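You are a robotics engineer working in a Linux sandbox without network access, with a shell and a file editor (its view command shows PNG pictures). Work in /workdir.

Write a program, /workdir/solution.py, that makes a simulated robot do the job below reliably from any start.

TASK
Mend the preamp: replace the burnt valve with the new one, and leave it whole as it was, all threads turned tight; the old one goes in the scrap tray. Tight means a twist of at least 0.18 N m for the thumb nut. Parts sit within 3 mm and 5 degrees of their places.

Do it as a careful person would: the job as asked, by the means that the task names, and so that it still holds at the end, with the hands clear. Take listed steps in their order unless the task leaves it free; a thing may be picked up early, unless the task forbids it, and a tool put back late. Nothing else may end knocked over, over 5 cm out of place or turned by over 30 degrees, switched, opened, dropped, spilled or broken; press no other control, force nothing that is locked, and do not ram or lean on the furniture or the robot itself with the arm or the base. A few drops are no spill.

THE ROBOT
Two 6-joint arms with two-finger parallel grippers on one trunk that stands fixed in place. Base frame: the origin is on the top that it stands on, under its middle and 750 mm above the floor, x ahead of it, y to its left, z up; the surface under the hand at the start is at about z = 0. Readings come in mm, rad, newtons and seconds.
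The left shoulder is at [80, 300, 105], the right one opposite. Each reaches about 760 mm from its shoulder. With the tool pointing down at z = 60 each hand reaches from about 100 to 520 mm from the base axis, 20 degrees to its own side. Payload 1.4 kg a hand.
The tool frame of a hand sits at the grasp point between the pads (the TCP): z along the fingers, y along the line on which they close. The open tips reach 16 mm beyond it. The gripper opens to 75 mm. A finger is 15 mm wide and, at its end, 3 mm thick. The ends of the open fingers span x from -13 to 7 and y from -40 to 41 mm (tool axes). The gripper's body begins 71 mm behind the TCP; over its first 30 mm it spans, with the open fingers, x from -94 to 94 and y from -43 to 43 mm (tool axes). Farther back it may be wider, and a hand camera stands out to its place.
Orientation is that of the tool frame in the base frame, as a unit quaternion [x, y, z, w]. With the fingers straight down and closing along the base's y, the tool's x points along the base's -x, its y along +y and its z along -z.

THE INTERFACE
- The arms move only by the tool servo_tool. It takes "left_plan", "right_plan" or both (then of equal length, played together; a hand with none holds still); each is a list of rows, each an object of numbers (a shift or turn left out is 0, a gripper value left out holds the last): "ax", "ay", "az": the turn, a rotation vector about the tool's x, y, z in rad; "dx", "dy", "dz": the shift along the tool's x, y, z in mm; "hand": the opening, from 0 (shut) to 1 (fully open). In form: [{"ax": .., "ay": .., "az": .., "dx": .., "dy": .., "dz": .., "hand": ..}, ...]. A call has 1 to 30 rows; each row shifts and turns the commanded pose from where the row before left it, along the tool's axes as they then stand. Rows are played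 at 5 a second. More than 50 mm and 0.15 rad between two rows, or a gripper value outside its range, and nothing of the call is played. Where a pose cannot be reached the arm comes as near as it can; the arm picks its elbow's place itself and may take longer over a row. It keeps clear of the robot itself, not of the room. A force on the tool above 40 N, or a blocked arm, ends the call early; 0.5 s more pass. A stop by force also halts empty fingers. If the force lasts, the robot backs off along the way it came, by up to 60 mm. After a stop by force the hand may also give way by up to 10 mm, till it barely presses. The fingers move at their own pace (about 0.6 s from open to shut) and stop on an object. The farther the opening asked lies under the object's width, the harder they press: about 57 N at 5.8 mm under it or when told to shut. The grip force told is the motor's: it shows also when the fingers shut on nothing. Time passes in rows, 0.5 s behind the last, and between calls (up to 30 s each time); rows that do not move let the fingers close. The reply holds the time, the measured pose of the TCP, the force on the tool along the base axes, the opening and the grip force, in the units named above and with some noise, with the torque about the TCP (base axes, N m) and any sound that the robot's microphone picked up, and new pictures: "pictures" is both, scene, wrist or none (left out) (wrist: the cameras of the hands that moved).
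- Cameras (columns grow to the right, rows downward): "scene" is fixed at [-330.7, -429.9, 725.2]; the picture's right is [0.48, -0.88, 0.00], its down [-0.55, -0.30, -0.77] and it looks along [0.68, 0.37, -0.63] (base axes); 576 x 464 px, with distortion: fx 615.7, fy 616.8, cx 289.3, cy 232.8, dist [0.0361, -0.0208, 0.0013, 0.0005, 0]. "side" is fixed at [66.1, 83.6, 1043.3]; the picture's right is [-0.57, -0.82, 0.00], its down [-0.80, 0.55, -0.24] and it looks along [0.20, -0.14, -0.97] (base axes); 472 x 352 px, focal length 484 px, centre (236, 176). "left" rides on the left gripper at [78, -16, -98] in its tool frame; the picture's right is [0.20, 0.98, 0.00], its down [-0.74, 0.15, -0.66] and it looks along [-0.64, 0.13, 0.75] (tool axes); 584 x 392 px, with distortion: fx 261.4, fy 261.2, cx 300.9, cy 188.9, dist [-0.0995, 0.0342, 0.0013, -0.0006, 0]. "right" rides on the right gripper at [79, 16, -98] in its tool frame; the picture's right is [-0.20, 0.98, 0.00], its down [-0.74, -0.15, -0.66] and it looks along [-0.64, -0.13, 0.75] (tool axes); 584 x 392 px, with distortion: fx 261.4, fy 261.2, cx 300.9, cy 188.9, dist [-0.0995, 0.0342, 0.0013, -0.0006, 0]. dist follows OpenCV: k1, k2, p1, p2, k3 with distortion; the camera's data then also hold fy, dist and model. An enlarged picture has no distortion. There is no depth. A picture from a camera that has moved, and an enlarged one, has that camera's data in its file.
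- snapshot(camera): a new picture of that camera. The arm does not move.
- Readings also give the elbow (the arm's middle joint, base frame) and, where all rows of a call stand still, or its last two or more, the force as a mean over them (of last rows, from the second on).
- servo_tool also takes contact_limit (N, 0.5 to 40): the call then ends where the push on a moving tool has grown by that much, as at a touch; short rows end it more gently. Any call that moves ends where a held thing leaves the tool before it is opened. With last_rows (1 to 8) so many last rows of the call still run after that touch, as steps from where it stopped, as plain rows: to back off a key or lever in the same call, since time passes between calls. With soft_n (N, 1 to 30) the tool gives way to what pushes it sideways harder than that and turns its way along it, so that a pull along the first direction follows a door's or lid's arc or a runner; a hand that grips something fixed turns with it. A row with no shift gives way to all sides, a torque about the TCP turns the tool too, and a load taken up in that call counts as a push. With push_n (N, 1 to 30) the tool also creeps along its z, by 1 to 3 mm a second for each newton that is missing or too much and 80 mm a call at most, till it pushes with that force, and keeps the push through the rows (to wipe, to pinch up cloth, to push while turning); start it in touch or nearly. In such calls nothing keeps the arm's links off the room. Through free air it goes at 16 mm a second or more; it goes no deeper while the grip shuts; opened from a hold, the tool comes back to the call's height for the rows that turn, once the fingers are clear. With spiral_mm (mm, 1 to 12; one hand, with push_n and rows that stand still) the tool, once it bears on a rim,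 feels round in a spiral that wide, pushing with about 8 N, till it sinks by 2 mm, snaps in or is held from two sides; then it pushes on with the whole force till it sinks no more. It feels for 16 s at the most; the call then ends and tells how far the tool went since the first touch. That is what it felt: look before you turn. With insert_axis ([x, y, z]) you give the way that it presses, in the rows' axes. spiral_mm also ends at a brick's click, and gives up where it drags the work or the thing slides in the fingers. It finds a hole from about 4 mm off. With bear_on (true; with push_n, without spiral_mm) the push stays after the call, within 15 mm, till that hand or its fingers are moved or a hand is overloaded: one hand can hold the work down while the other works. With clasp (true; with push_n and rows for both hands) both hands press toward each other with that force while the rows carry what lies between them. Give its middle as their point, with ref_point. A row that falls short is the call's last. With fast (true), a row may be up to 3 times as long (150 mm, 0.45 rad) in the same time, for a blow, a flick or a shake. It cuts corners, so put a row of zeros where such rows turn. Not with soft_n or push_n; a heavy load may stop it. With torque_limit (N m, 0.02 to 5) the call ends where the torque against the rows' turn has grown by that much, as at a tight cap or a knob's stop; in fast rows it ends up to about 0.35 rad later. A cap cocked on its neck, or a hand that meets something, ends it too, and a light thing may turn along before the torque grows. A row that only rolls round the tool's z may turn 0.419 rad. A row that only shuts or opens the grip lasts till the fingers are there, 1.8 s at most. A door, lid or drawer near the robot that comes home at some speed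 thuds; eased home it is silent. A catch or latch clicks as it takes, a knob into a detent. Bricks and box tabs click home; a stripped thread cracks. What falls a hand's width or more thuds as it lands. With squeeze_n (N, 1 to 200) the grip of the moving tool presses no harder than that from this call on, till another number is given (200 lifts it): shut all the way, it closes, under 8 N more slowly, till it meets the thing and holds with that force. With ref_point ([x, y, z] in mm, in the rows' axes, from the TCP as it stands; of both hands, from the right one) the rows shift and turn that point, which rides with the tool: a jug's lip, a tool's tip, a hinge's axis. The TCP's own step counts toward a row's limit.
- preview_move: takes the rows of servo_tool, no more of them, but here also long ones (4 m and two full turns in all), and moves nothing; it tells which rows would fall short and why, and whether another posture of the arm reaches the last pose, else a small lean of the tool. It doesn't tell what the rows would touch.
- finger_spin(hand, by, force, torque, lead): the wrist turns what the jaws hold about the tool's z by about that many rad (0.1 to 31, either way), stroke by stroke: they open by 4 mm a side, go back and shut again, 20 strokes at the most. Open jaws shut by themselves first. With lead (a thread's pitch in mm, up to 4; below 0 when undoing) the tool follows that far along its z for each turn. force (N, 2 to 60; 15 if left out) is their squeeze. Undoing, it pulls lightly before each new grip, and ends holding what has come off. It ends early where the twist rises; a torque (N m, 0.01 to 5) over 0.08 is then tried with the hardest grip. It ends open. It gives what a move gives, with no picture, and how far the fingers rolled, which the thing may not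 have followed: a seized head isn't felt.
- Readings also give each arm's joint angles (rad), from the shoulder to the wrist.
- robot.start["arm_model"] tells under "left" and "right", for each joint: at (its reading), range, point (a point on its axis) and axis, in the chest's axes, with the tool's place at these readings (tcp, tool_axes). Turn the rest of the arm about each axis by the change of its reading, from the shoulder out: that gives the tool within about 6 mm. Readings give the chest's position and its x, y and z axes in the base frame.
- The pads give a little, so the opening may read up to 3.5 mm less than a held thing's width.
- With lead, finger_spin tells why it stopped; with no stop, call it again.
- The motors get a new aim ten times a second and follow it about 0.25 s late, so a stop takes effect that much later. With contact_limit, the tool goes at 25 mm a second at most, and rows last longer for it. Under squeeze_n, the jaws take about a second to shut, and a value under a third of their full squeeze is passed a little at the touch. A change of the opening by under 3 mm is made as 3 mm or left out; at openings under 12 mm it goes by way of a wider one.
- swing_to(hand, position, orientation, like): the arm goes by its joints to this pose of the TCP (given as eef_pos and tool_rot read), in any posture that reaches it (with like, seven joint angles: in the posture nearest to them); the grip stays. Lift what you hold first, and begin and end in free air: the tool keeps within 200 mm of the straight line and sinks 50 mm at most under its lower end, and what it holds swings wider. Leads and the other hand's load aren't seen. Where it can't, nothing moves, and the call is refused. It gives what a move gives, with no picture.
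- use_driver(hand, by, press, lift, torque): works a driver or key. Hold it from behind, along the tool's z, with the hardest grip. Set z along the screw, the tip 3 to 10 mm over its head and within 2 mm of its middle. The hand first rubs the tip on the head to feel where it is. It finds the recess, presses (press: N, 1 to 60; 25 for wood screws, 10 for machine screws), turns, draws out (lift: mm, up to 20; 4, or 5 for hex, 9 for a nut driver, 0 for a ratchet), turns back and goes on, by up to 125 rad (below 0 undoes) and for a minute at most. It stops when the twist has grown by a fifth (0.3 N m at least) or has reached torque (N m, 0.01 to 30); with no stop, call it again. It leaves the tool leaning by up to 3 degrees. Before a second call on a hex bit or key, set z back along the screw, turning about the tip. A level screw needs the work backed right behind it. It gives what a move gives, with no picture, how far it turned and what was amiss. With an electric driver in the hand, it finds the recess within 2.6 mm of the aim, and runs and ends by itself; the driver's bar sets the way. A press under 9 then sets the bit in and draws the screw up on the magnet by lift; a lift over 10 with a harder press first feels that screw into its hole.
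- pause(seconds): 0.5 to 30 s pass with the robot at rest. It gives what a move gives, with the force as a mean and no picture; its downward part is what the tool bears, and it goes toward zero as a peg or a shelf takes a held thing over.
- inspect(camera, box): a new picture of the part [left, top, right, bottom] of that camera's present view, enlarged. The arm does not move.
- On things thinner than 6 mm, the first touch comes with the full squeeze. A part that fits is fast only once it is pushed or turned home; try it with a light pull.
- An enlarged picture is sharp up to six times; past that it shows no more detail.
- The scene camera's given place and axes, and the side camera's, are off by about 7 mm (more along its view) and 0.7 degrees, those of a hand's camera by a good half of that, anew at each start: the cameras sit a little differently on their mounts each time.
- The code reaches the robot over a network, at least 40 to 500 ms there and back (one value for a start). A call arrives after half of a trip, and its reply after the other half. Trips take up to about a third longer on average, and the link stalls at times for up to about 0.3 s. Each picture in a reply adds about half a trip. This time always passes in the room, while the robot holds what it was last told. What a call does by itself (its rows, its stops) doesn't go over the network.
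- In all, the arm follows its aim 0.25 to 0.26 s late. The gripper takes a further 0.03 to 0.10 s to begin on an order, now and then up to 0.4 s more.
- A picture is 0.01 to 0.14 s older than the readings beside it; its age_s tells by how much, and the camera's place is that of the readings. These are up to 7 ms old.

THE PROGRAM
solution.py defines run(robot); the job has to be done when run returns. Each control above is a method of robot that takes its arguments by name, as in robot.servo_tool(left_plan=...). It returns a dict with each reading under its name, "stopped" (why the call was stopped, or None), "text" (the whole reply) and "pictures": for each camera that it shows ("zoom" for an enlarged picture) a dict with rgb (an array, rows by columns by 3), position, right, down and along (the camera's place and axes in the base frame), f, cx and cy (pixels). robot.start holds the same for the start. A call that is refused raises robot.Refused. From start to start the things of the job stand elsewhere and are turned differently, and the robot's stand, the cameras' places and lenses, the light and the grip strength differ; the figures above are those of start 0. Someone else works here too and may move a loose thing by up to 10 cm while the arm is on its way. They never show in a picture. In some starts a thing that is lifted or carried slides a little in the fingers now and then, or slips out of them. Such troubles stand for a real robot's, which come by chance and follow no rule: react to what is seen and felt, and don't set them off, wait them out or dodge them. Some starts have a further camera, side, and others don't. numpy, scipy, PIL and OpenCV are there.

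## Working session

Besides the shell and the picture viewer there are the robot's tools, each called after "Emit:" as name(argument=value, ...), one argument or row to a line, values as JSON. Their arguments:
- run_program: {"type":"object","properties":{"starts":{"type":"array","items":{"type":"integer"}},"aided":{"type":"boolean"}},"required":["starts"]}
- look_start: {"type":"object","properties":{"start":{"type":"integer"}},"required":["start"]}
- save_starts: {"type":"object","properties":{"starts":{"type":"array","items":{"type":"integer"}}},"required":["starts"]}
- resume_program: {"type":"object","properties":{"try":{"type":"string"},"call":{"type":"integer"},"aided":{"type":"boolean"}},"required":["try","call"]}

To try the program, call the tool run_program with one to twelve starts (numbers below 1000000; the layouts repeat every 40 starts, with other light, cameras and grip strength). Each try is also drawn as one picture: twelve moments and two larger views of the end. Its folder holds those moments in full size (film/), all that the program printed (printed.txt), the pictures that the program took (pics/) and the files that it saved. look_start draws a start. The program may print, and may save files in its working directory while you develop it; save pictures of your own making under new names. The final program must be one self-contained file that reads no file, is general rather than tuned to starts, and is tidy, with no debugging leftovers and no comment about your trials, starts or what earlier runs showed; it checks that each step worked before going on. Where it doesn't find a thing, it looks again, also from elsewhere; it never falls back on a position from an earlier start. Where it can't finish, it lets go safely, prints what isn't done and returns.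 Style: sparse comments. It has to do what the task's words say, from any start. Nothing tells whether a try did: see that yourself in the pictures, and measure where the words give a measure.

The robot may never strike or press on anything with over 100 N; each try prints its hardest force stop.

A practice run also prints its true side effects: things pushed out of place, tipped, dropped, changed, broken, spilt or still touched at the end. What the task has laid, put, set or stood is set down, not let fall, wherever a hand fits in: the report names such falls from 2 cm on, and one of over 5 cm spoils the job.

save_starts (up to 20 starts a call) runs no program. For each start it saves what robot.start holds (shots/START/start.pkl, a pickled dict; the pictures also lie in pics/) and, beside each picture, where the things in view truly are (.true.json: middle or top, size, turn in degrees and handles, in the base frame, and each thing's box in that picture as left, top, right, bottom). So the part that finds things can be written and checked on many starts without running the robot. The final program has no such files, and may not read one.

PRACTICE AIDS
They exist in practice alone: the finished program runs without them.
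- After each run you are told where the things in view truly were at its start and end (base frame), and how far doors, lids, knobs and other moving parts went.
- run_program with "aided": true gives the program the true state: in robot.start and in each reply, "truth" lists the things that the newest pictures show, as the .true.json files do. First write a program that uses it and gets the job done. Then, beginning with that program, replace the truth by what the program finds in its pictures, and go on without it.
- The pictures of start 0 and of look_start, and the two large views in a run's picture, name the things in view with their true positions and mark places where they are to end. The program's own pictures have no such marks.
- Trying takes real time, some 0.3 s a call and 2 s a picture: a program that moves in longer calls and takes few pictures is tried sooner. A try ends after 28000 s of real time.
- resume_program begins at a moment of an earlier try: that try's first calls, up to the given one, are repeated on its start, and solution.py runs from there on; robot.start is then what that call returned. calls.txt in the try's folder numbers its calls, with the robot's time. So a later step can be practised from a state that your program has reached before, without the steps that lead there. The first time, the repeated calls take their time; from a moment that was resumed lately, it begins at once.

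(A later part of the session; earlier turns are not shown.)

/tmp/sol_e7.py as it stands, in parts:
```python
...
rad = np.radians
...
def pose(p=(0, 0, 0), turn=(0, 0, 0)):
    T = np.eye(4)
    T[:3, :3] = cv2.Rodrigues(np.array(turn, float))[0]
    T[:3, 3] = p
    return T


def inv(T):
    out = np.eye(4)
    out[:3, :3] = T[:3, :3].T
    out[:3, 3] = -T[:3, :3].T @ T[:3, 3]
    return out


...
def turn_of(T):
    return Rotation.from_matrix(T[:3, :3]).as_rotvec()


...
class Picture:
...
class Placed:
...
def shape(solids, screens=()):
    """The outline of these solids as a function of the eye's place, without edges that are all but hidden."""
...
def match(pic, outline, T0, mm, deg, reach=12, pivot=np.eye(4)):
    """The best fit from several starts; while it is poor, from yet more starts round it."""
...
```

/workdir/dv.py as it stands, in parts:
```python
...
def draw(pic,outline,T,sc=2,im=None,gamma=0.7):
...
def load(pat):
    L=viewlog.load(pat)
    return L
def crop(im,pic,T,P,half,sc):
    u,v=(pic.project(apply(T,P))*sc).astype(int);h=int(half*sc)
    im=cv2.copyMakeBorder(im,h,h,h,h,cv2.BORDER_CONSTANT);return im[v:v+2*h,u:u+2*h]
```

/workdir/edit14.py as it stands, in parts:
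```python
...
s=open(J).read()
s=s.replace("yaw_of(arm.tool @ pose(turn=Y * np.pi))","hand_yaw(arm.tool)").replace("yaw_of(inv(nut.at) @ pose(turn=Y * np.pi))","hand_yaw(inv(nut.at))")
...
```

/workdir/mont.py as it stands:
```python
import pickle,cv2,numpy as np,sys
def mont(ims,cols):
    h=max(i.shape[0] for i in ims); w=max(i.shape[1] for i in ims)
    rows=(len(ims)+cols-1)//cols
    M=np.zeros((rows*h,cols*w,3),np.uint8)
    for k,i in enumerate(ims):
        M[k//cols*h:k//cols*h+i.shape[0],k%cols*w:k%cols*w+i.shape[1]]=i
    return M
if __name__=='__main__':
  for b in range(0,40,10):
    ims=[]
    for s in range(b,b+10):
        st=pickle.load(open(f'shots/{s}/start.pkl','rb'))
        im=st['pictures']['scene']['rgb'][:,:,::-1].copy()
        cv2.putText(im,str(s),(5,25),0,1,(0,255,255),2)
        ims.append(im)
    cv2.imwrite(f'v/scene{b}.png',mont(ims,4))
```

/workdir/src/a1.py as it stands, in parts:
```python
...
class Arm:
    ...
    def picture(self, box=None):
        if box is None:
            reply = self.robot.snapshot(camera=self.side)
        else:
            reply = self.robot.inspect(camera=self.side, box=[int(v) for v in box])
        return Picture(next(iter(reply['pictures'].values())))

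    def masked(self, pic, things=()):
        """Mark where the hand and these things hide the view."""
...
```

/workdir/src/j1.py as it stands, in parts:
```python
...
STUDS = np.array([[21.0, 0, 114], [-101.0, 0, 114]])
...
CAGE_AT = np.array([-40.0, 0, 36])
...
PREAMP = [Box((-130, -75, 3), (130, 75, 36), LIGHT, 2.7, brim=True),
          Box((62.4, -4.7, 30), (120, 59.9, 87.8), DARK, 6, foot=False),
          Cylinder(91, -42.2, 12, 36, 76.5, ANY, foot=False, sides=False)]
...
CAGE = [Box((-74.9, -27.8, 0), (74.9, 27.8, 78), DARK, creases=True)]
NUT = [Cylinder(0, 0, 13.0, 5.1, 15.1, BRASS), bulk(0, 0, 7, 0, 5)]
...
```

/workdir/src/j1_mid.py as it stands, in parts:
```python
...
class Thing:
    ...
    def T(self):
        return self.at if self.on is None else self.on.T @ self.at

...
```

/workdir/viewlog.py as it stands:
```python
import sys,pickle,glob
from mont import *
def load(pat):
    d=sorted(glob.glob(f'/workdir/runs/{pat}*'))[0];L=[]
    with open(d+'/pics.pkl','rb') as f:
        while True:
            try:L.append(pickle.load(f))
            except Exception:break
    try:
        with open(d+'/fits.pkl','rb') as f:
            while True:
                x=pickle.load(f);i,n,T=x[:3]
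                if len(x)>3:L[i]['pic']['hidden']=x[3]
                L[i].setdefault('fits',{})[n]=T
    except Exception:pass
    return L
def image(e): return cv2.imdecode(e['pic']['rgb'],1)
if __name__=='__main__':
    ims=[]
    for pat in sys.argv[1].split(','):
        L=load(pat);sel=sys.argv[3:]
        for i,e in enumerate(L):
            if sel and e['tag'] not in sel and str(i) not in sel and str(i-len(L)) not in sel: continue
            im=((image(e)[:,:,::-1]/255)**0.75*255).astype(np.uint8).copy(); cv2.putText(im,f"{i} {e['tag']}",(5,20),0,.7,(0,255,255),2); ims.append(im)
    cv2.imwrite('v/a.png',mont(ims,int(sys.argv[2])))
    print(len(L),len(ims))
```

```bash
cd /workdir && cat dv.py; sed -n 200,332p runs/037_start419/calls.txt | awk '{printf "%s:%d%s ", $1, $2, ($4=="servo_tool"?"":substr($4,1,2))} END {print ""}' | fold -w 220;  ls runs/037_start419/pics/*.png | sed 's/.*\///; s/.png//; s/_right/r/; s/_left/l/; s/_zoom/z/' | tr '\n' ' ' | fold -w 220; cat runs/037_start419/pics/865_right.json
```

```text
import pickle,glob,sys
exec(open('/workdir/src/v1.py').read()+open('/workdir/src/a1.py').read()+open('/workdir/src/j1.py').read())
log=lambda *a:None
from mont import mont
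np.set_printoptions(precision=2,suppress=True,linewidth=170)
def toolpose(rd,side):
    T=np.eye(4);T[:3,:3]=Rotation.from_quat(rd[side+'_tool_rot']).as_matrix();T[:3,3]=rd[side+'_eef_pos'];return T
def draw(pic,outline,T,sc=2,im=None,gamma=0.7):
    if im is None:
        im=cv2.resize(((pic.rgb[:,:,::-1]/255)**gamma*255).astype(np.uint8),None,fx=sc,fy=sc,interpolation=cv2.INTER_CUBIC)
    rows,uv,n=in_picture(pic,outline(inv(T)[:3,3]),T)
    if len(rows)==0: return im
    o,c=seek_edges(pic,rows,uv,n,2)
    for p,a,b in zip(uv,o,c):
        q=((p+0.5)*sc-0.5)*16
        cv2.circle(im,(int(q[0]),int(q[1])),16,(0,255,0) if abs(a)<1 and b>0.15 else (0,0,255),-1,cv2.LINE_AA,4)
    return im
def logs(pat): return pickle.load(open(glob.glob(f'/workdir/runs/{pat}/log.pkl')[0],'rb'))
NOM={'right':pose([78.6,16.3,-98.3],rad([-29.51,-36.24,96.81])),'left':pose([78.6,-16.3,-98.7],rad([-34.34,-27.98,74.72]))}
_V,_G=pickle.load(open('/workdir/fing.pkl','rb'))
def mount(side,s):
    x=[g[2] for g in _G if g[:2]==(side,s)][0];return NOM[side]@pose(x[:3],x[3:])
def hide_hand(pic,M,w,side):
    m=np.array([1,1 if side=='right' else -1,1])
    for a,sg in((_V[:7],-1),(_V[7:14],1)):
        for idx in ((2,3,4,5,6),(0,1,2,6)):
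            pic.hide(apply(inv(M),(np.vstack([a[list(idx)]]+([[[7,0,-70],[-45,0,-70],[6,sg*25,-72]]] if 0 in idx else [[[7,0,-13]]]))+sg*Y*w/2)*m))
    pic.hide(apply(inv(M),np.array([[7,-62,-64],[7,0,-64],[0,62,-70],[25,62,-100],[25,-62,-100]])*m))
def truth_pose(tr,name='preamp'):
    t=[t for t in tr if t['name']==name][0];return pose(t['centre'][:2]+[0],Z*rad(t['yaw']))
def bundle(views,make,p,sig,reaches=(4,3,2,2),pose_sig=(5,2),verbose=True):
    """views: [pics,T]; make(p)->solids,screens"""
    p=np.array(p,float);p0=p.copy();sig=np.array(sig,float);n=len(p)
    for reach in reaches:
        H=np.diag(1/sig**2);g=-(p-p0)/sig**2;keep=[];allr=[]
        for v in views:
            T=v[1];eye=inv(T)[:3,3];sol,scr=make(p)
            base=[s.outline(eye) for s in sol]
            vis=np.concatenate([~blocked(b[:,:3],eye,[o for o in list(sol)+list(scr) if o is not s]) for b,s in zip(base,sol)])
            rows=np.vstack(base);dP=[]
            for k in range(n):
                for h in (1e-3,-1e-3):
                    pp=p.copy();pp[k]+=h;r2=np.vstack([s.outline(eye) for s in make(pp)[0]])
                    if r2.shape==rows.shape:dP.append((r2[:,:3]-rows[:,:3])/h);break
                else:dP.append(0*rows[:,:3])
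            JJ=[];oo=[];cc=[]
            for pic in v[0]:
                r,uv,nn=in_picture(pic,np.c_[rows,np.arange(len(rows))][vis],T);idx=r[:,12].astype(int);r=r[:,:12]
                if len(r)==0:continue
                o,c=seek_edges(pic,r,uv,nn,reach)
                J=[((pic.project(apply(T,r[:,:3]+0.01*d[idx]))-uv)*nn).sum(1)/0.01 for d in dP]
                J+=[((pic.project(apply(T@pose(d[:3],d[3:]),r[:,:3]))-uv)*nn).sum(1)/d.sum() for d in np.diag([.01]*3+[1e-4]*3)]
                JJ.append(np.array(J).T);oo.append(o);cc.append(c)
            J=np.vstack(JJ);o=np.concatenate(oo);c=np.concatenate(cc)
            w=c/(1+(o/(reach/3))**2)**2;allr.append(o[c>.3])
            A=J.T@(J*w[:,None]);b=J.T@(w*o)
            Ai=np.linalg.inv(A[n:,n:]+np.diag(1/np.r_[[pose_sig[0]]*3,[rad(pose_sig[1])]*3]**2))
            H+=A[:n,:n]-A[:n,n:]@Ai@A[n:,:n];g+=b[:n]-A[:n,n:]@Ai@b[n:];keep.append((Ai,A[n:,:n],b[n:]))
        d=np.linalg.solve(H,g);p+=d
        for v,(Ai,B,b) in zip(views,keep):
            x=Ai@(b-B@d);v[1]=v[1]@pose(x[:3],x[3:])
    if verbose:print('mad',np.median(np.abs(np.concatenate(allr))),'\n',p,'\n',np.sqrt(np.diag(np.linalg.inv(H)))*0.3)
    return p
def onplane(pic,T,uv,z):
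    C=inv(T);d=pic.rays(uv)@C[:3,:3].T;return C[:3,3]+d*((z-C[2,3])/d[:,2])[:,None]
import viewlog
def getpic(e):
    p=object.__new__(Picture);p.__dict__.update(e['pic']);p.rgb=cv2.imdecode(e['pic']['rgb'],1).astype(np.float32);p.hidden=cv2.imdecode(e['pic']['hidden'],0);return p
def load(pat):
    L=viewlog.load(pat)
    return L
def crop(im,pic,T,P,half,sc):
    u,v=(pic.project(apply(T,P))*sc).astype(int);h=int(half*sc)
    im=cv2.copyMakeBorder(im,h,h,h,h,cv2.BORDER_CONSTANT);return im[v:v+2*h,u:u+2*h]
200:459 201:461 202:461sn 203:462in 204:466 205:466sn 206:470 207:472 208:472sn 209:477 210:481 211:482 212:483in 213:486 214:486in 215:489 216:490sn 217:495 218:495sn 219:498 220:498sn 221:499in 222:500 223:502 224:502s
n 225:503in 226:504 227:507 228:510 229:513 230:514sn 231:514in 232:515 233:518 234:522 235:522sn 236:522in 237:524 238:527 239:530 240:533 241:533sn 242:534in 243:535 244:538 245:541 246:545 247:547 248:548 249:548sn 25
0:552 251:553 252:554 253:556 254:557sn 255:557in 256:562 257:568 258:568sn 259:569 260:572 261:572sn 262:575 263:578 264:580 265:581sn 266:583 267:590 268:590sn 269:597 270:597sn 271:600 272:602 273:604 274:604sn 275:60
5sn 276:608 277:608sn 278:609sn 279:610 280:613 281:616 282:616sn 283:617sn 284:618 285:621 286:624 287:628 288:628sn 289:629sn 290:630 291:633 292:636 293:639 294:639sn 295:640sn 296:642 297:644 298:644sn 299:649 300:65
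4 301:655 302:656 303:658 304:659sn 305:664 306:665sn 307:666 308:668 309:668sn 310:671 311:674 312:675 313:676 314:680 315:683 316:683sn 317:684 318:686 319:687sn 320:690 321:693 322:694 323:695 324:699 325:702 326:702s
n 327:703 328:705 329:705sn 330:708 331:711 332:712 
000l 000r 000_scene 000_side 001r 003l 008r 009r 011l 013l 017r 018r 021r 039r 058r 072z 075z 082r 084r 085r 088r 105r 122r 135z 143r 144z 145z 147z 148z 149z 151r 152z 154z 155z 156z 157z 159r 160z 162z 163z 164z 165z 1
67z 170r 171z 172z 173z 174z 175z 177r 178z 180z 181z 182z 183z 185z 187r 191r 195r 197r 198r 200r 203r 209r 211r 212z 214r 218r 221z 225z 227r 228z 236r 239l 240z 242l 246l 250z 252z 254l 257l 259l 260z 263l 264z 269l 2
70z 275l 276z 281l 282z 289l 295l 296z 299r 302r 306r 310r 312r 316r 317r 319r 320r 325r 326r 331r 332r 337r 338r 341r 348r 350r 353r 360r 364r 371r 374r 381r 385r 392r 395r 402r 406r 413r 416r 419z 422z 429r 431r 432z 4
34r 441r 444r 450z 453z 459r 461r 462z 464r 471r 475r 479z 482z 488r 490r 491z 493r 496r 503z 506r 507z 508z 511r 512z 515r 516z 519r 520z 529r 534r 539r 544r 550r 555r 560r 565r 571r 576r 581r 596r 598r 601r 607z 610r 6
11z 612z 615r 616z 620r 621z 630r 636r 641r 646r 651r 657r 662r 667r 672r 678r 683r 696r 701r 702r 706r 711r 724r 729r 730r 733r 739r 753r 758r 759r 762r 767r 782r 787r 788r 791r 796r 809r 815r 816r 819r 824r 838r 843r 8
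44r 847r 853r 865r {"position": [280.3, -237.9, 266.0], "right": [-0.8312, -0.5559, 0.0116], "down": [-0.4264, 0.6507, 0.6283], "along": [-0.3568, 0.5173, -0.7779], "f": 261.4, "cx": 300.9, "cy": 188.9, "fy": 261.2, "dist": [-0.0995, 0.0342, 0.0013, -0.0006, 0], "model": "radial", "age_s": 0.029}
```

```bash
cd /workdir && sed -n 60,412p src/v1.py
```

```text
    T[:3, 3] = p
    return T


# ---------------------------------------------------------------- pictures

class Picture:
    def __init__(self, data):
        self.rgb = data['rgb'].astype(np.float32)
        self.size = np.array(self.rgb.shape[1::-1])
        self.f = np.array([data['f'], data.get('fy', data['f'])])
        self.c = np.array([data['cx'], data['cy']]) - 0.5
        self.dist = np.array(data.get('dist', np.zeros(5)), float)
        self.stated = frame([data['right'], data['down'], data['along']], data['position'])  #D
        self.hidden = np.zeros(self.rgb.shape[:2], np.uint8)

    def project(self, P):
        z = np.maximum(P[..., 2], 1.0)
        x, y = np.clip(P[..., 0] / z, -3, 3), np.clip(P[..., 1] / z, -3, 3)
        k1, k2, p1, p2 = self.dist[:4]
        r = x * x + y * y
        k = 1 + k1 * r + k2 * r * r
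        u = x * k + 2 * p1 * x * y + p2 * (r + 2 * x * x)
        v = y * k + p1 * (r + 2 * y * y) + 2 * p2 * x * y
        return np.stack([u, v], -1) * self.f + self.c

    def rays(self, uv):
        K = np.array([[self.f[0], 0, self.c[0]], [0, self.f[1], self.c[1]], [0, 0, 1]])
        xy = cv2.undistortPoints(np.array(uv, float).reshape(-1, 1, 2), K, self.dist).reshape(-1, 2)
        return np.column_stack([xy, np.ones(len(xy))])

    def shows(self, uv, border=2):
        inside = ((uv >= border) & (uv <= self.size - 1 - border)).all(-1)
        ij = np.clip(np.rint(uv), 0, self.size - 1).astype(int)
        return inside & (self.hidden[ij[..., 1], ij[..., 0]] == 0)

    def sample(self, uv, image=None):
        image = self.rgb if image is None else image
        flat = uv.reshape(-1, 2).astype(np.float32)
        padded = np.pad(flat, ((0, -len(flat) % 256 or 256), (0, 0))).reshape(-1, 256, 2)
        out = cv2.remap(image, padded, None, cv2.INTER_LINEAR, borderMode=cv2.BORDER_REPLICATE)
        return out.reshape(-1, *image.shape[2:])[:len(flat)].reshape(*uv.shape[:-1], *image.shape[2:])

    def hide(self, P, margin=3):
        hull = cv2.convexHull(np.rint(self.project(P)).astype(np.int32))
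        cv2.fillConvexPoly(self.hidden, hull, 1)
        cv2.polylines(self.hidden, [hull], True, 1, 2 * margin)


# ---------------------------------------------------------------- outlines
# An outline is an array with a row for each edge point: the point, the edge's direction,
# a point on its inner side, and the colour by which that side exceeds the other (zero: any).

ANY = (0, 0, 0)
DARK = (-0.4, -0.4, -0.2)
LIGHT = (0.7, 0.2, 0.1)
BRASS = (0.85, 0, -1.0)
WOOD = (0.9, 0.1, -0.6)
RED = (0.9, -0.9, 0)


def edge(P, D, inner, colour):
    return np.hstack(np.broadcast_arrays(P, D, np.array(inner, float), np.array(colour, float)))


def line(a, b, inner, colour, step=4.0, n=None):
    a, b = np.array(a, float), np.array(b, float)
    n = n or max(2, int(norm(b - a) / step))
    return edge(a + (b - a) * ((np.arange(n) + 0.5) / n)[:, None], unit(b - a), inner, colour)


class Box:
    def __init__(self, low, high, colour, r=0.0, creases=False, brim=False, foot=True):
        self.low, self.high = np.array(low, float), np.array(high, float)
        self.colour, self.r, self.creases, self.brim, self.foot = colour, r, creases, brim, foot

    def outline(self, eye):
        mid, half = (self.low + self.high) / 2, (self.high - self.low) / 2 - self.r
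        parts = []
        for k in range(3):
            i, j = (k + 1) % 3, (k + 2) % 3
            for si, sj in ((1, 1), (1, -1), (-1, 1), (-1, -1)):
                ni, nj, along = si * np.eye(3)[i], sj * np.eye(3)[j], np.eye(3)[k]
                if not self.foot and (ni + nj)[2] < 0:
                    continue
                core = mid + ni * half[i] + nj * half[j]
                a, b = (eye - core) @ ni, (eye - core) @ nj
                both = min(a, b) > max(self.r, 0.12 * max(a, b))
                if (a > self.r) != (b > self.r):
                    side, inner, colour = ni * abs(b) + nj * abs(a), mid, self.colour
                elif both and self.creases:
                    side, inner, colour = ni + nj, mid, ANY
                elif both and self.brim and (ni + nj)[2] > 0:
                    side, inner, colour = ni + nj - 0.65 * Z, mid + Z * (half[2] + self.r), LIGHT
                else:
                    continue
                core, reach = core + self.r * unit(side), along * (half[k] - 1)
                parts.append(line(core - reach, core + reach, inner, colour))
        return np.vstack(parts) if parts else np.zeros((0, 12))

    def span(self, P, V):
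        V = np.where(np.abs(V) < 1e-9, 1e-9, V)
        a, b = (self.low + 0.2 - P) / V, (self.high - 0.2 - P) / V
        return np.minimum(a, b).max(-1), np.maximum(a, b).min(-1)

    def gap(self, P):
        out = np.maximum(self.low - P, P - self.high)
        return np.linalg.norm(np.maximum(out, 0), axis=-1) + np.minimum(out.max(-1), 0)

    def points(self):
        sides = [np.linspace(a, b, int((b - a) / 30) + 2) for a, b in zip(self.low, self.high)]
        return np.stack(np.meshgrid(*sides), -1).reshape(-1, 3)


class Cylinder:
    def __init__(self, x, y, r, z0, z1, colour, top=True, foot=True, sides=True):
        self.at, self.r, self.z0, self.z1 = np.array([x, y, 0.0]), r, z0, z1
        self.colour, self.top, self.foot, self.sides = colour, top, foot, sides

    def outline(self, eye):
        to_eye = (eye - self.at)[:2]
        facing = np.arctan2(to_eye[1], to_eye[0])
        limb = np.arccos(min(1.0, self.r / max(norm(to_eye), 1e-6)))
        mid = self.at + Z * (self.z0 + self.z1) / 2
        a = np.linspace(-np.pi, np.pi, max(12, int(self.r * 3)), endpoint=False)
        out = np.column_stack([np.cos(a), np.sin(a), 0 * a])
        ring, tangent = self.at + self.r * out, np.cross(Z, out)
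        near = np.abs(wrap(a - facing)) < limb
        parts = [np.zeros((0, 12))]
        for z, wanted, seen in ((self.z1, self.top, eye[2] > self.z1), (self.z0, self.foot, eye[2] < self.z0)):
            if wanted:
                rim = near != seen
                parts.append(edge(ring[rim] + Z * z, tangent[rim], mid, self.colour))
                if seen:
                    parts.append(edge(ring[near] + Z * z, tangent[near], mid, ANY))
        if self.sides and limb > 0.5:
            for b in (facing - limb, facing + limb):
                p = self.at + self.r * np.array([np.cos(b), np.sin(b), 0])
                parts.append(line(p + Z * self.z0, p + Z * self.z1, mid, self.colour, 2.5))
        return np.vstack(parts)

    def span(self, P, V):
        p, v = (P - self.at)[..., :2], V[..., :2]
        a = np.maximum((v * v).sum(-1), 1e-12)
        b = (p * v).sum(-1) / a
        disc = b * b - ((p * p).sum(-1) - (self.r - 0.2) ** 2) / a
        root = np.sqrt(np.maximum(disc, 0))
        vz = np.where(np.abs(V[..., 2]) < 1e-9, 1e-9, V[..., 2])
        lo, hi = (self.z0 + 0.2 - P[..., 2]) / vz, (self.z1 - 0.2 - P[..., 2]) / vz
        return np.maximum(-b - root, np.minimum(lo, hi)), np.minimum(-b + root, np.maximum(lo, hi))

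    def gap(self, P):
        out = np.stack([np.linalg.norm((P - self.at)[..., :2], axis=-1) - self.r,
                        np.maximum(self.z0 - P[..., 2], P[..., 2] - self.z1)], -1)
        return np.linalg.norm(np.maximum(out, 0), axis=-1) + np.minimum(out.max(-1), 0)

    def points(self):
        return np.array([self.at + (self.r * np.cos(a), self.r * np.sin(a), z)
                         for a in np.arange(12) * np.pi / 6 for z in (self.z0, self.z1)])


class Dome:
    """The upper half of a ball round the point at height z."""

    def __init__(self, z, r, colour):
        self.at, self.r, self.colour = Z * z, r, colour

    def outline(self, eye):
        sight, near = unit(eye - self.at), self.r / norm(eye - self.at)
        across = unit(np.cross(sight, Z + 1e-6 * X))
        a = np.linspace(-np.pi, np.pi, int(self.r * 3), endpoint=False)[:, None]
        out = np.cos(a) * across + np.sin(a) * np.cross(sight, across)
        P = self.at + self.r * (near * sight + np.sqrt(max(0, 1 - near ** 2)) * out)
        return edge(P, np.cross(sight, out), self.at, self.colour)[P[:, 2] > self.at[2]]

    def span(self, P, V):
        return Cylinder(0, 0, 0.8 * self.r, self.at[2], self.at[2] + 0.6 * self.r, ANY).span(P, V)


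class Placed:
    def __init__(self, solid, T):
        self.solid, self.T, self.back = solid, T, inv(T)

    def outline(self, eye):
        rows = self.solid.outline(apply(self.back, eye))
        return np.hstack([apply(self.T, rows[:, :3]), rows[:, 3:6] @ self.back[:3, :3],
                          apply(self.T, rows[:, 6:9]), rows[:, 9:]])

    def span(self, P, V):
        return self.solid.span(apply(self.back, P), V @ self.T[:3, :3])

    def gap(self, P):
        return self.solid.gap(apply(self.back, P))


def clearance(P, solids):
    return np.min([solid.gap(P).min(-1) for solid in solids], axis=0)


def blocked(P, eye, solids):
    V = eye - P
    out = np.zeros(P.shape[:-1], bool)
    for solid in solids:
        enter, leave = solid.span(P, V)
        out |= (enter < leave) & (leave > 0.004) & (enter < 1)
    return out


def shape(solids, screens=()):
    """The outline of these solids as a function of the eye's place, without edges that are all but hidden."""
    def outline(eye):
        parts, eyes = [], eye + 3 * np.array([X, -X, Y, -Y])
        for solid in solids:
            rows = solid.outline(eye)
            others = [s for s in list(solids) + list(screens) if s is not solid]
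            parts.append(rows[~blocked(*np.broadcast_arrays(rows[:, None, :3], eyes), others).any(1)])
        return np.vstack(parts)
    return outline


def drawn(pic, rows, T):
    """The pixels of an outline's points and its outward normals there."""
    P = apply(T, rows[:, :3])
    uv = pic.project(P)
    along = unit(pic.project(P + 0.5 * rows[:, 3:6] @ T[:3, :3].T) - uv)
    normal = along[:, ::-1] * (1, -1)
    inward = pic.project(P + 0.5 * unit(apply(T, rows[:, 6:9]) - P)) - uv
    return uv, normal * -np.sign((inward * normal).sum(1) + 1e-12)[:, None]


def in_picture(pic, rows, T):
    uv, normal = drawn(pic, rows, T)
    keep = (apply(T, rows[:, :3])[:, 2] > 15) & pic.shows(uv)
    return rows[keep], uv[keep], normal[keep]


def response(slope, colour):
    signed = -(slope * colour).sum(-1)
    return np.where((colour != 0).any(-1), signed, np.linalg.norm(slope, axis=-1) * 0.58)


def seek_edges(pic, rows, uv, normal, reach):
    """For each edge point, how far along its normal the picture has that edge, and how clearly."""
    s = np.arange(-reach - 3, reach + 3.01, 0.5)
    across = normal[:, ::-1] * (1, -1)
    grid = uv[:, None] + normal[:, None] * s[:, None]
    profile = sum(pic.sample(grid + k * across[:, None]) for k in (-1.2, 0, 1.2)) / 3
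    slope = 2 * gaussian_filter1d(profile, 1.6, axis=1, order=1)
    strength = response(slope, rows[:, None, 9:])
    peak = (strength >= np.roll(strength, 1, 1)) & (strength > np.roll(strength, -1, 1)) & (np.abs(s) <= reach)
    merit = np.where(peak, np.sqrt(np.maximum(strength, 0)) * np.exp(-0.6 * (s / reach) ** 2), 0)
    k, i = np.clip(merit.argmax(1), 1, len(s) - 2), np.arange(len(uv))
    a, b, c = strength[i, k - 1], strength[i, k], strength[i, k + 1]
    offset = s[k] + 0.25 * np.clip((a - c) / np.minimum(a - 2 * b + c, -1e-6), -1, 1)
    return offset, np.where(merit[i, k] > 0, np.clip((b - 1.5) / 6, 0, 1), 0)


class Fit:
    """A pose, with the number of outline points that lie on edges and their share of those in view."""

    def __init__(self, T, share, count, nearby=None):
        self.T, self.share, self.count, self.nearby = T, share, count, nearby


def fit(pic, outline, T0, mm, deg, pivot=np.eye(4), reaches=(8, 6, 4, 3, 2, 2), start=None):
    """Pose of a thing in the camera's frame. It is expected within mm and deg (in the pivot's frame) of T0."""
    stiff = 1 / np.r_[np.broadcast_to(mm, 3), np.broadcast_to(rad(deg), 3)] ** 2
    base, back = T0 @ pivot, inv(pivot)
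    place = lambda x: base @ pose(x[:3], x[3:]) @ back
    moved = inv(base) @ (T0 if start is None else start) @ pivot
    x = np.r_[moved[:3, 3], turn_of(moved)]
    steps = np.diag([0.05] * 3 + [5e-4] * 3)
    for reach in reaches:
        T = place(x)
        rows, uv, normal = in_picture(pic, outline(inv(T)[:3, 3]), T)
        if len(rows) < 8:
            return Fit(T, 0.0, 0)
        miss, weight = seek_edges(pic, rows, uv, normal, reach)
        J = np.column_stack([((pic.project(apply(place(x + d), rows[:, :3])) - uv) * normal).sum(1) / d.sum()
                             for d in steps])
        dx = np.zeros(6)
        for width in np.geomspace(reach, max(0.4, reach / 5), 6):
            w = weight / (1 + ((miss - J @ dx) / width) ** 2) ** 2
            dx = np.linalg.solve(J.T @ (J * w[:, None]) + np.diag(stiff), J.T @ (w * miss) - stiff * x)
        x = x + dx
    slack = np.maximum(1.0, 0.35 * pic.f[0] / apply(T, rows[:, :3])[:, 2])
    good = (weight > 0.15) & (np.abs(miss - J @ dx) < slack)
    per_pixel = np.linalg.cholesky(np.linalg.inv(J.T @ J / len(J) + 9 * np.diag(stiff)))
    return Fit(place(x), good.mean(), int(good.sum()), lambda pixels: place(x + per_pixel @ pixels))


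def shifted(pic, outline, T, reach, best=3):
    """Turns of the view, up to reach pixels, that lay the outline on the picture's edges."""
    rows, uv, normal = in_picture(pic, outline(inv(T)[:3, 3]), T)
    if len(rows) < 8:
        return [T]
    pick = slice(None, None, len(rows) // 250 + 1)
    rows, uv, normal = rows[pick], uv[pick], normal[pick]
    soft = cv2.GaussianBlur(np.sqrt(pic.rgb), (0, 0), 1.6)
    s = np.arange(-reach, reach + 1, 2.0)
    grid = np.stack(np.meshgrid(s, s), -1)[:, :, None] + uv
    slope = pic.sample(grid + 1.5 * normal, soft) - pic.sample(grid - 1.5 * normal, soft)
    score = (np.clip(response(slope, rows[:, 9:]), -0.5, 1.2) * pic.shows(grid)).mean(-1).astype(np.float32)
    peaks = np.argwhere(score == cv2.dilate(score, np.ones((5, 5))))
    peaks = sorted(peaks, key=lambda ij: -score[tuple(ij)])[:best]
    centre = uv.mean(0)
    out = []
    for i, j in peaks:
        a, b = unit(pic.rays([centre, centre + (s[j], s[i])]))
        out.append(pose(turn=np.cross(a, b)) @ T)
    return out


def match(pic, outline, T0, mm, deg, reach=12, pivot=np.eye(4)):
    """The best fit from several starts; while it is poor, from yet more starts round it."""
    refine = lambda T: fit(pic, outline, T0, mm, deg, pivot, start=T)
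    best = max(map(refine, [T0] + shifted(pic, outline, T0, reach, 2 + reach // 20)), key=lambda f: f.count)
    for pixels in np.random.default_rng(0).normal(0, 4, (40, 6)):
        if best.count and best.share < 0.85:
            best = max(best, refine(best.nearby(pixels)), key=lambda f: f.count)
    return best


def square(n, pitch):
    side = (np.arange(n) - (n - 1) / 2) * pitch
    return np.stack(np.meshgrid(side, side, 0), -1).reshape(-1, 3)


def search(pic, camera, outline, poses, tiles, step=6.0):
    """These poses shifted over a level square, that many tiles of 15 steps wide; the likeliest first."""
    soft = cv2.GaussianBlur(np.sqrt(pic.rgb), (0, 0), 2.7)
    view, shifts, found = inv(camera), square(15, step), []
    for T in (pose(tile) @ T for tile in square(tiles, 15 * step) for T in poses):
        rows = outline(apply(inv(T), camera[:3, 3]))
        rows = rows[::len(rows) // 70 + 1]
        normal = drawn(pic, rows, view @ T)[1] * 4.2
        uv = pic.project(apply(view, apply(T, rows[:, :3]) + shifts[:, None]))
        slope = pic.sample(uv + normal, soft) - pic.sample(uv - normal, soft)
        clear = np.clip(response(slope, rows[:, 9:]) * np.where(rows[:, 9:].any(1), 1, 0.4), -1, 2)
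        shown = pic.shows(uv)
        score = (clear * shown).sum(1) / (0.7 * shown.sum(1) + 0.3 * len(rows) + 1e-6)
        found += [(score[k], pose(shifts[k]) @ T) for k in np.argsort(-score)[:8]]
    return [T for _, T in sorted(found, key=lambda f: -f[0])]


def distinct(poses, count, differ):
    out = []
    for T in poses:
        if all(differ(T, U) for U in out):
            out.append(T)
        if len(out) == count:
            break
    return out
```

```bash
cd /workdir && cat > al.py <<'EOF'
"""al.py run from to cols scale: montage of a final-build try's pictures by call number"""
import sys,glob,cv2,numpy as np
from mont import mont
def table(run):
    calls=[l.split() for l in open(f'runs/{run}/calls.txt')]
    shots=[(int(c[0]),float(c[1])) for c in calls if c and c[0].isdigit() and c[3] in('snapshot','inspect')]
    fs=[f for f in sorted(glob.glob(f'runs/{run}/pics/*.png')) if not f.split('/')[-1].startswith('000')]
    assert len(fs)==len(shots),(len(fs),len(shots))
    return {c:(t,f) for (c,t),f in zip(shots,fs)}
if __name__=='__main__':
    run,a,b,cols,sc=sys.argv[1],int(sys.argv[2]),int(sys.argv[3]),int(sys.argv[4]),float(sys.argv[5])
    ims=[]
    for c,(t,f) in table(run).items():
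        if a<=c<=b:
            im=cv2.imread(f);im=cv2.resize(((im/255)**.7*255).astype(np.uint8),(int(584*sc),int(392*sc)),interpolation=cv2.INTER_AREA)
            cv2.putText(im,f'{c} {t:.0f}s',(5,16),0,.5,(0,255,255),1);ims.append(im)
    cv2.imwrite('v/a.png',mont(ims,cols))
EOF
head -3 runs/037_start419/calls.txt; python3 al.py 037_start419 268 396 6 0.52
```

```text
1 0.2 s snapshot
2 2.5 s servo_tool
3 2.8 s snapshot
```

View /workdir/v/a.png

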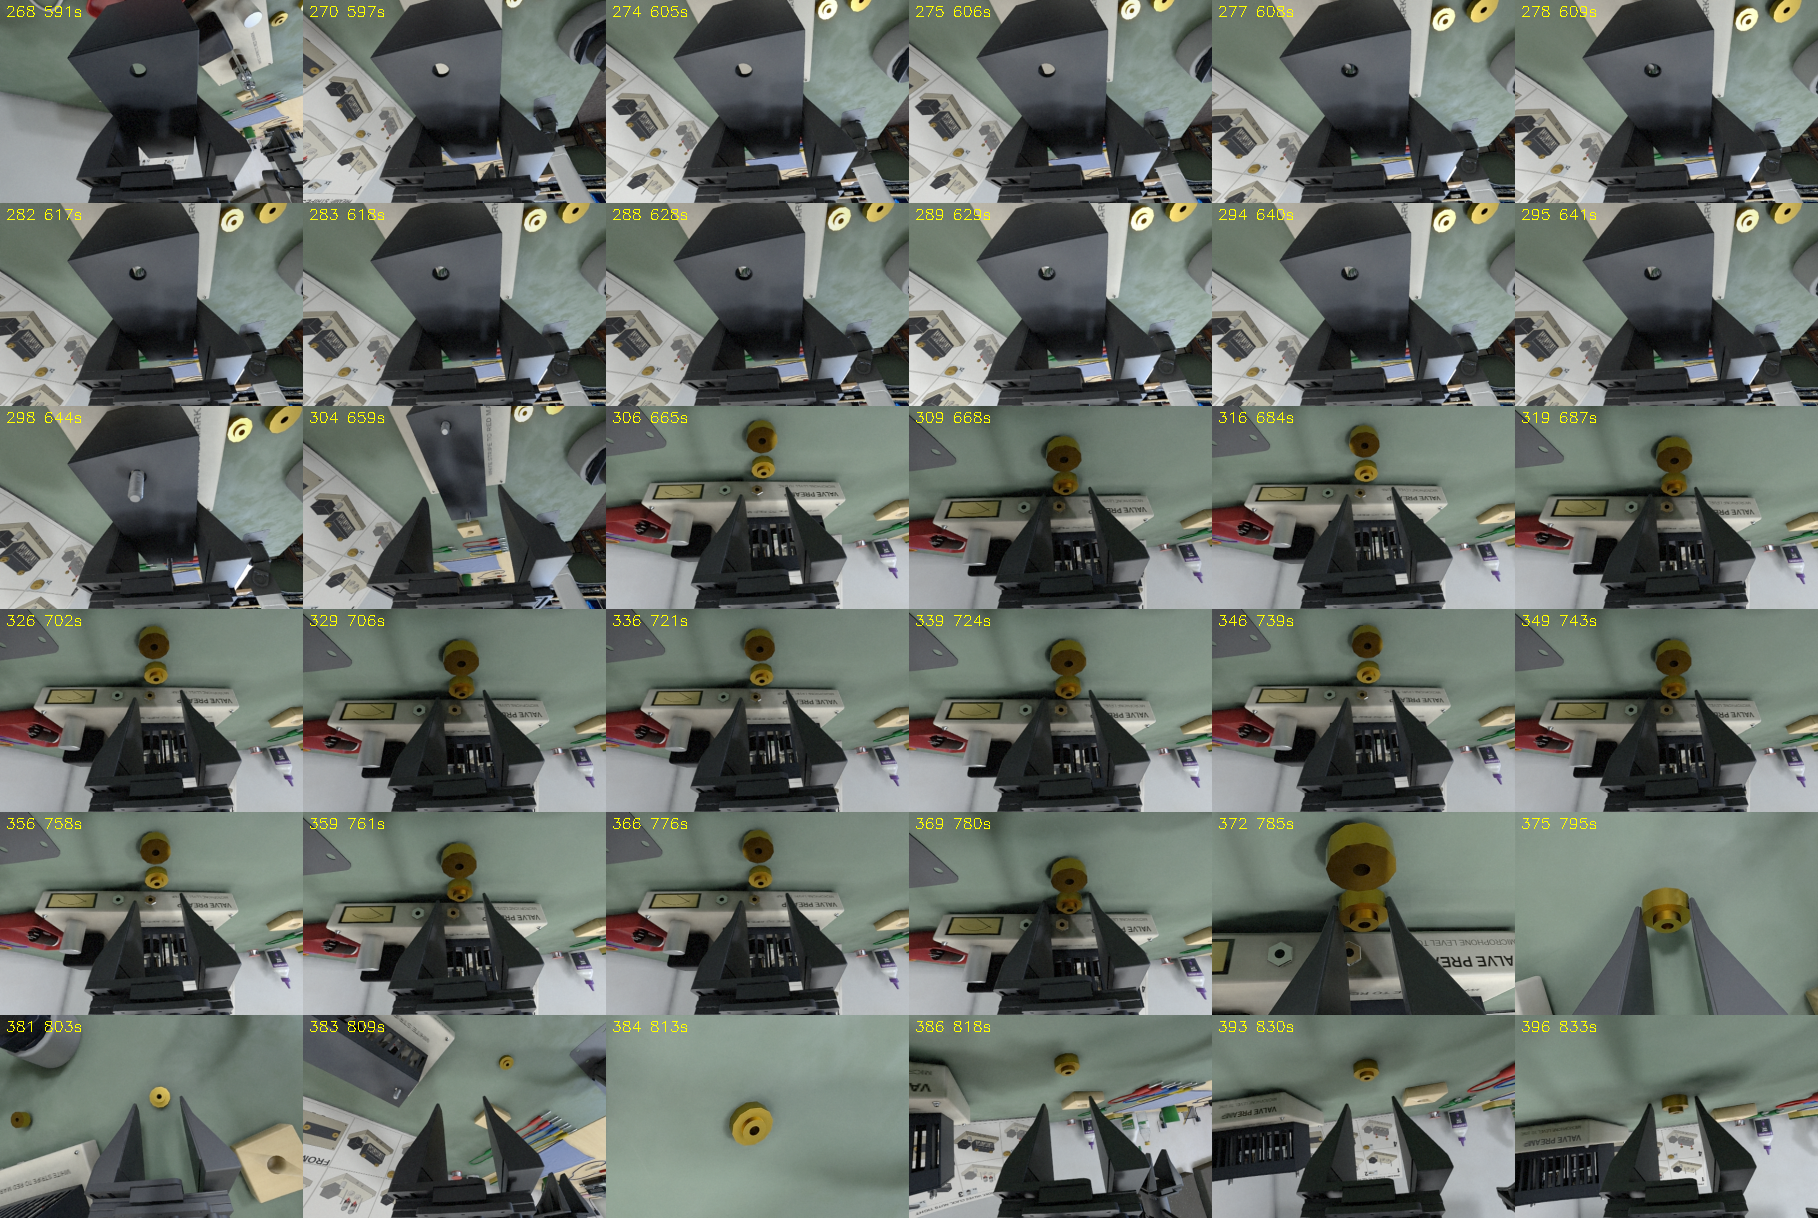

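```bash
cd /workdir && cat > t419.py <<'EOF'
from dv import *
import json
from al import table
TB=table('037_start419')
def getp(c):
    f=TB[c][1];d=json.load(open(f[:-3]+'json'));d['rgb']=cv2.imread(f)[:,:,::-1];return Picture(d)
L=load('040_start419');M=[e['mount'] for e in L if e['side']=='right'][-1]
class A(Arm):
    def __init__(s,w): s.mirror=np.array([1,1,1]);s.mount=M;s.w=w
    width=property(lambda s:s.w);tool=np.eye(4)
P0=pose((232.5,-145,0),Z*rad(-100))
def body(at,nuts=()):
    return PREAMP+([Placed(CAGE[0],at)] if at is not None else [])+[Placed(s,pose(STUDS[k])) for k in nuts for s in NUT]
if __name__=='__main__':
  ims=[]
  for c,w in ((304,75),(482,44),(487,44),(512,44),(575,44),(802,44)):
    pic=A(w).masked(getp(c));T0=inv(pic.stated)@P0
    out=shape(PREAMP,[Placed(CAGE[0],pose(CAGE_AT))])
    f=match(pic,out,T0,15,5,40,pose(inv(T0)[:3,3]))
    oc=shape(CAGE,[Placed(s,pose(-CAGE_AT)) for s in PREAMP])
    g=match(pic,oc,f.T@pose(CAGE_AT),3,3)
    at=inv(f.T)@g.T
    ob=shape(body(pose(CAGE_AT)))
    h=match(pic,ob,f.T,10,4,12,pose(inv(T0)[:3,3]))
    print(c,'bare %.2f/%d'%(f.share,f.count),'cage %.2f/%d'%(g.share,g.count),at[:3,3],np.degrees(turn_of(at)),'both %.2f/%d'%(h.share,h.count),(pic.stated@f.T)[:3,3],(pic.stated@h.T)[:3,3])
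    ims.append(draw(pic,oc,g.T,1,draw(pic,out,f.T,1)))
  cv2.imwrite('v/a.png',mont(ims,3))
EOF
python3 t419.py
```

```text
304 bare 1.00/79 cage 1.00/93 [-39.74  -0.23  36.46] [-0.07  0.03  0.16] both 1.00/172 [ 233.81 -152.5     3.85] [ 233.85 -152.66    4.07]
482 bare 0.88/37 cage 0.82/137 [-39.54   1.48  35.36] [-0.96 -0.52  0.14] both 0.78/161 [ 231.54 -158.86    6.46] [ 232.54 -159.02    6.17]
487 bare 0.89/32 cage 0.83/136 [-39.37   1.41  35.23] [-0.69 -0.24  0.17] both 0.79/155 [ 231.6  -158.68    6.86] [ 232.77 -158.73    6.27]
512 bare 0.87/40 cage 0.87/139 [-38.27   0.68  44.65] [ 2.27 -2.91 -0.66] both 0.82/154 [ 231.01 -155.79   -4.42] [ 232.81 -158.88    6.24]
575 bare 0.92/141 cage 0.89/152 [-39.     1.1   35.98] [ 0.08 -0.12  0.05] both 0.78/254 [ 228.24 -156.5     1.11] [ 228.04 -156.31    0.59]
802 bare 0.98/174 cage 0.87/158 [-38.92   0.89  36.13] [-0.45  0.06 -0.04] both 0.86/307 [ 228.7  -156.58    1.1 ] [ 228.46 -156.69    0.7 ]
```

View /workdir/v/a.png

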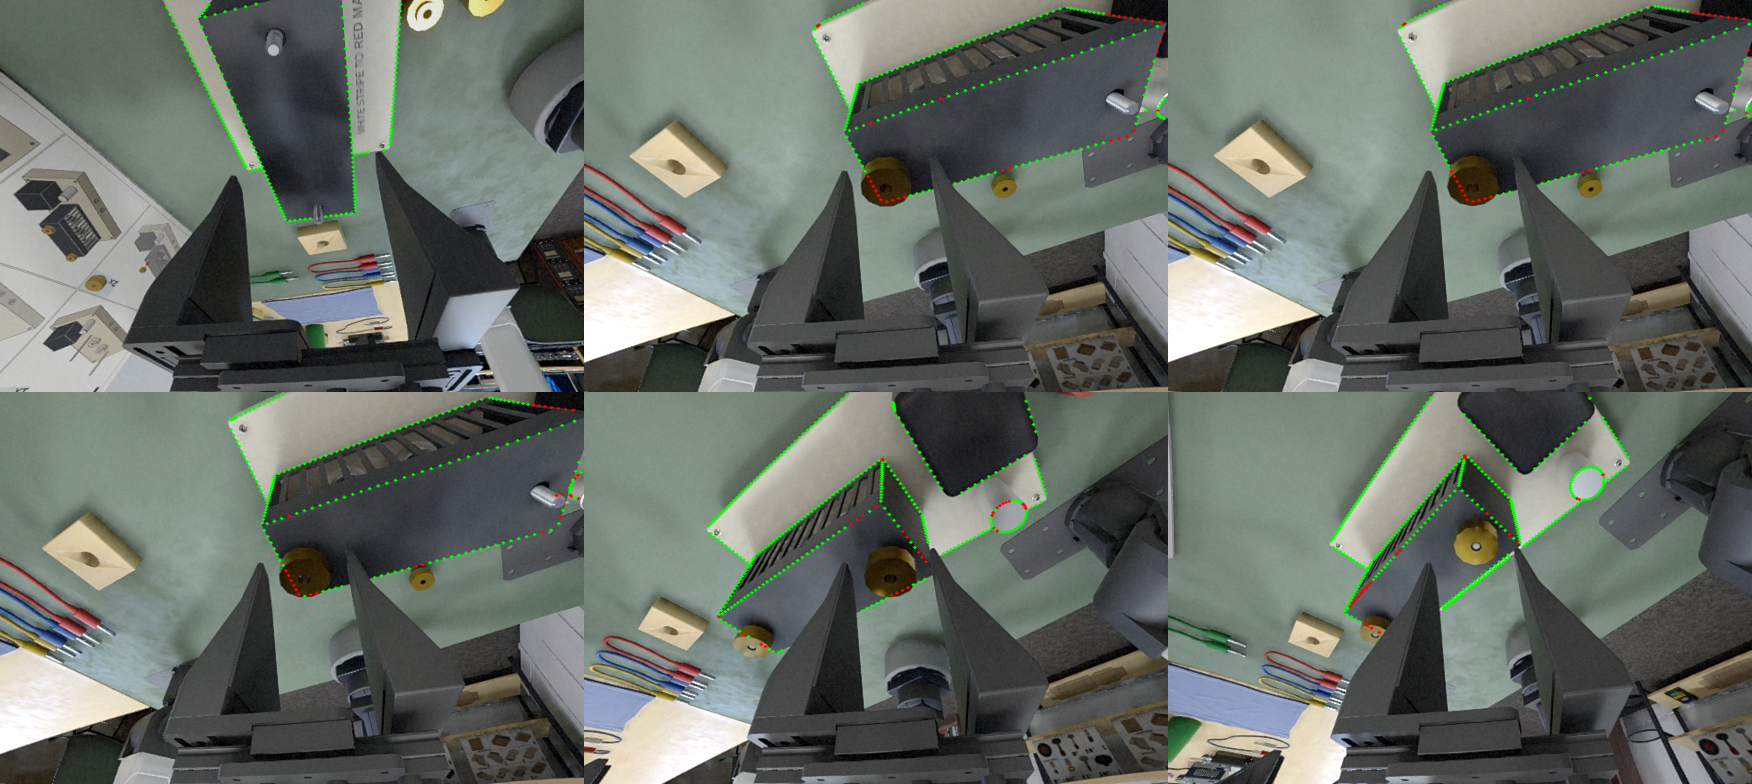

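```bash
cd /workdir && cat > t419b.py <<'EOF'
from t419 import *
def nutfit(pic,T,at,z0,k=0):
    Tn=pose(STUDS[k]+Z*z0)
    scr=[Placed(s.solid,inv(Tn)@s.T) if isinstance(s,Placed) else Placed(s,inv(Tn)) for s in body(at,[1-k])]
    o=shape(NUT,scr)
    g=match(pic,o,T@Tn,(0.5,0.5,4),(1,1,0.1))
    return g,(inv(T)@g.T)[:3,3]-STUDS[k],o
ims=[]
for c in (575,600,615,625,638,644,647,652,665,802):
    pic=A(44).masked(getp(c));T0=inv(pic.stated)@P0
    f0=match(pic,shape(PREAMP,[Placed(CAGE[0],pose(CAGE_AT))]),T0,15,5,40,pose(inv(T0)[:3,3]))
    for name,at in (('stale',pose((-39.74,-0.23,36),Z*rad(.16))),('fresh',pose((-39,1,36)))):
        ob=shape(body(at,[1]),[Placed(s,pose(STUDS[0]+Z)) for s in NUT])
        h=match(pic,ob,f0.T,10,4,12,pose(inv(f0.T)[:3,3]))
        s=''
        for z0 in (0,2.5):
            g,p,o=nutfit(pic,h.T,at,z0);s+=' | %.2f/%d %s'%(g.share,g.count,p)
        print(c,name,'%.2f/%d'%(h.share,h.count),s)
        if name=='stale': ims.append(crop(draw(pic,o,g.T,3,draw(pic,ob,h.T,3)),pic,g.T,Z*10,55,3))
cv2.imwrite('v/a.png',mont(ims,5))
EOF
python3 t419b.py
```

```text
575 stale 0.77/297  | 0.97/63 [ 0.07 -0.16  6.49] | 0.97/63 [ 0.1  -0.14  6.55]
575 fresh 0.92/354  | 0.95/62 [0.1  0.17 5.19] | 0.95/62 [0.12 0.2  5.25]
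600 stale 0.80/305  | 0.94/61 [-0.   -0.09  3.94] | 0.94/61 [ 0.02 -0.06  3.99]
600 fresh 0.96/364  | 0.86/56 [0.06 0.19 2.68] | 0.86/56 [0.08 0.21 2.74]
615 stale 0.79/302  | 0.89/58 [ 0.18 -0.12  2.49] | 0.89/58 [ 0.2  -0.09  2.54]
615 fresh 0.95/363  | 0.85/55 [0.11 0.16 1.22] | 0.85/55 [0.13 0.19 1.28]
625 stale 0.78/303  | 0.88/57 [-0.02 -0.04  1.5 ] | 0.88/57 [ 0.01 -0.01  1.56]
625 fresh 0.93/361  | 0.83/53 [0.08 0.2  0.12] | 0.81/52 [0.1  0.22 0.18]
638 stale 0.93/364  | 0.95/61 [ 0.27 -0.05  1.41] | 0.95/61 [ 0.3  -0.02  1.5 ]
638 fresh 0.93/362  | 0.95/61 [0.27 0.14 0.57] | 0.95/61 [0.31 0.17 0.66]
644 stale 0.80/321  | 0.94/61 [ 0.08 -0.08  1.67] | 0.94/61 [ 0.11 -0.05  1.77]
644 fresh 0.94/377  | 0.97/63 [0.12 0.23 0.03] | 0.95/62 [0.15 0.27 0.13]
647 stale 0.81/306  | 0.92/60 [ 0.16 -0.1   1.47] | 0.92/60 [ 0.19 -0.07  1.52]
647 fresh 0.96/363  | 0.91/59 [0.17 0.15 0.01] | 0.91/59 [0.2  0.18 0.09]
652 stale 0.79/301  | 0.88/57 [ 0.04 -0.04  1.54] | 0.88/57 [ 0.06 -0.01  1.6 ]
652 fresh 0.96/365  | 0.86/56 [0.06 0.19 0.04] | 0.88/57 [0.09 0.22 0.11]
665 stale 0.85/329  | 0.92/60 [ 0.25 -0.41  2.08] | 0.92/60 [ 0.28 -0.38  2.17]
665 fresh 0.95/365  | 0.95/62 [0.25 0.15 0.67] | 0.95/62 [0.28 0.18 0.77]
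802 stale 0.86/339  | 0.95/61 [ 0.3  -0.27  1.92] | 0.95/61 [ 0.32 -0.23  2.  ]
802 fresh 0.94/367  | 0.95/61 [0.24 0.07 0.75] | 0.95/61 [0.27 0.1  0.86]
```

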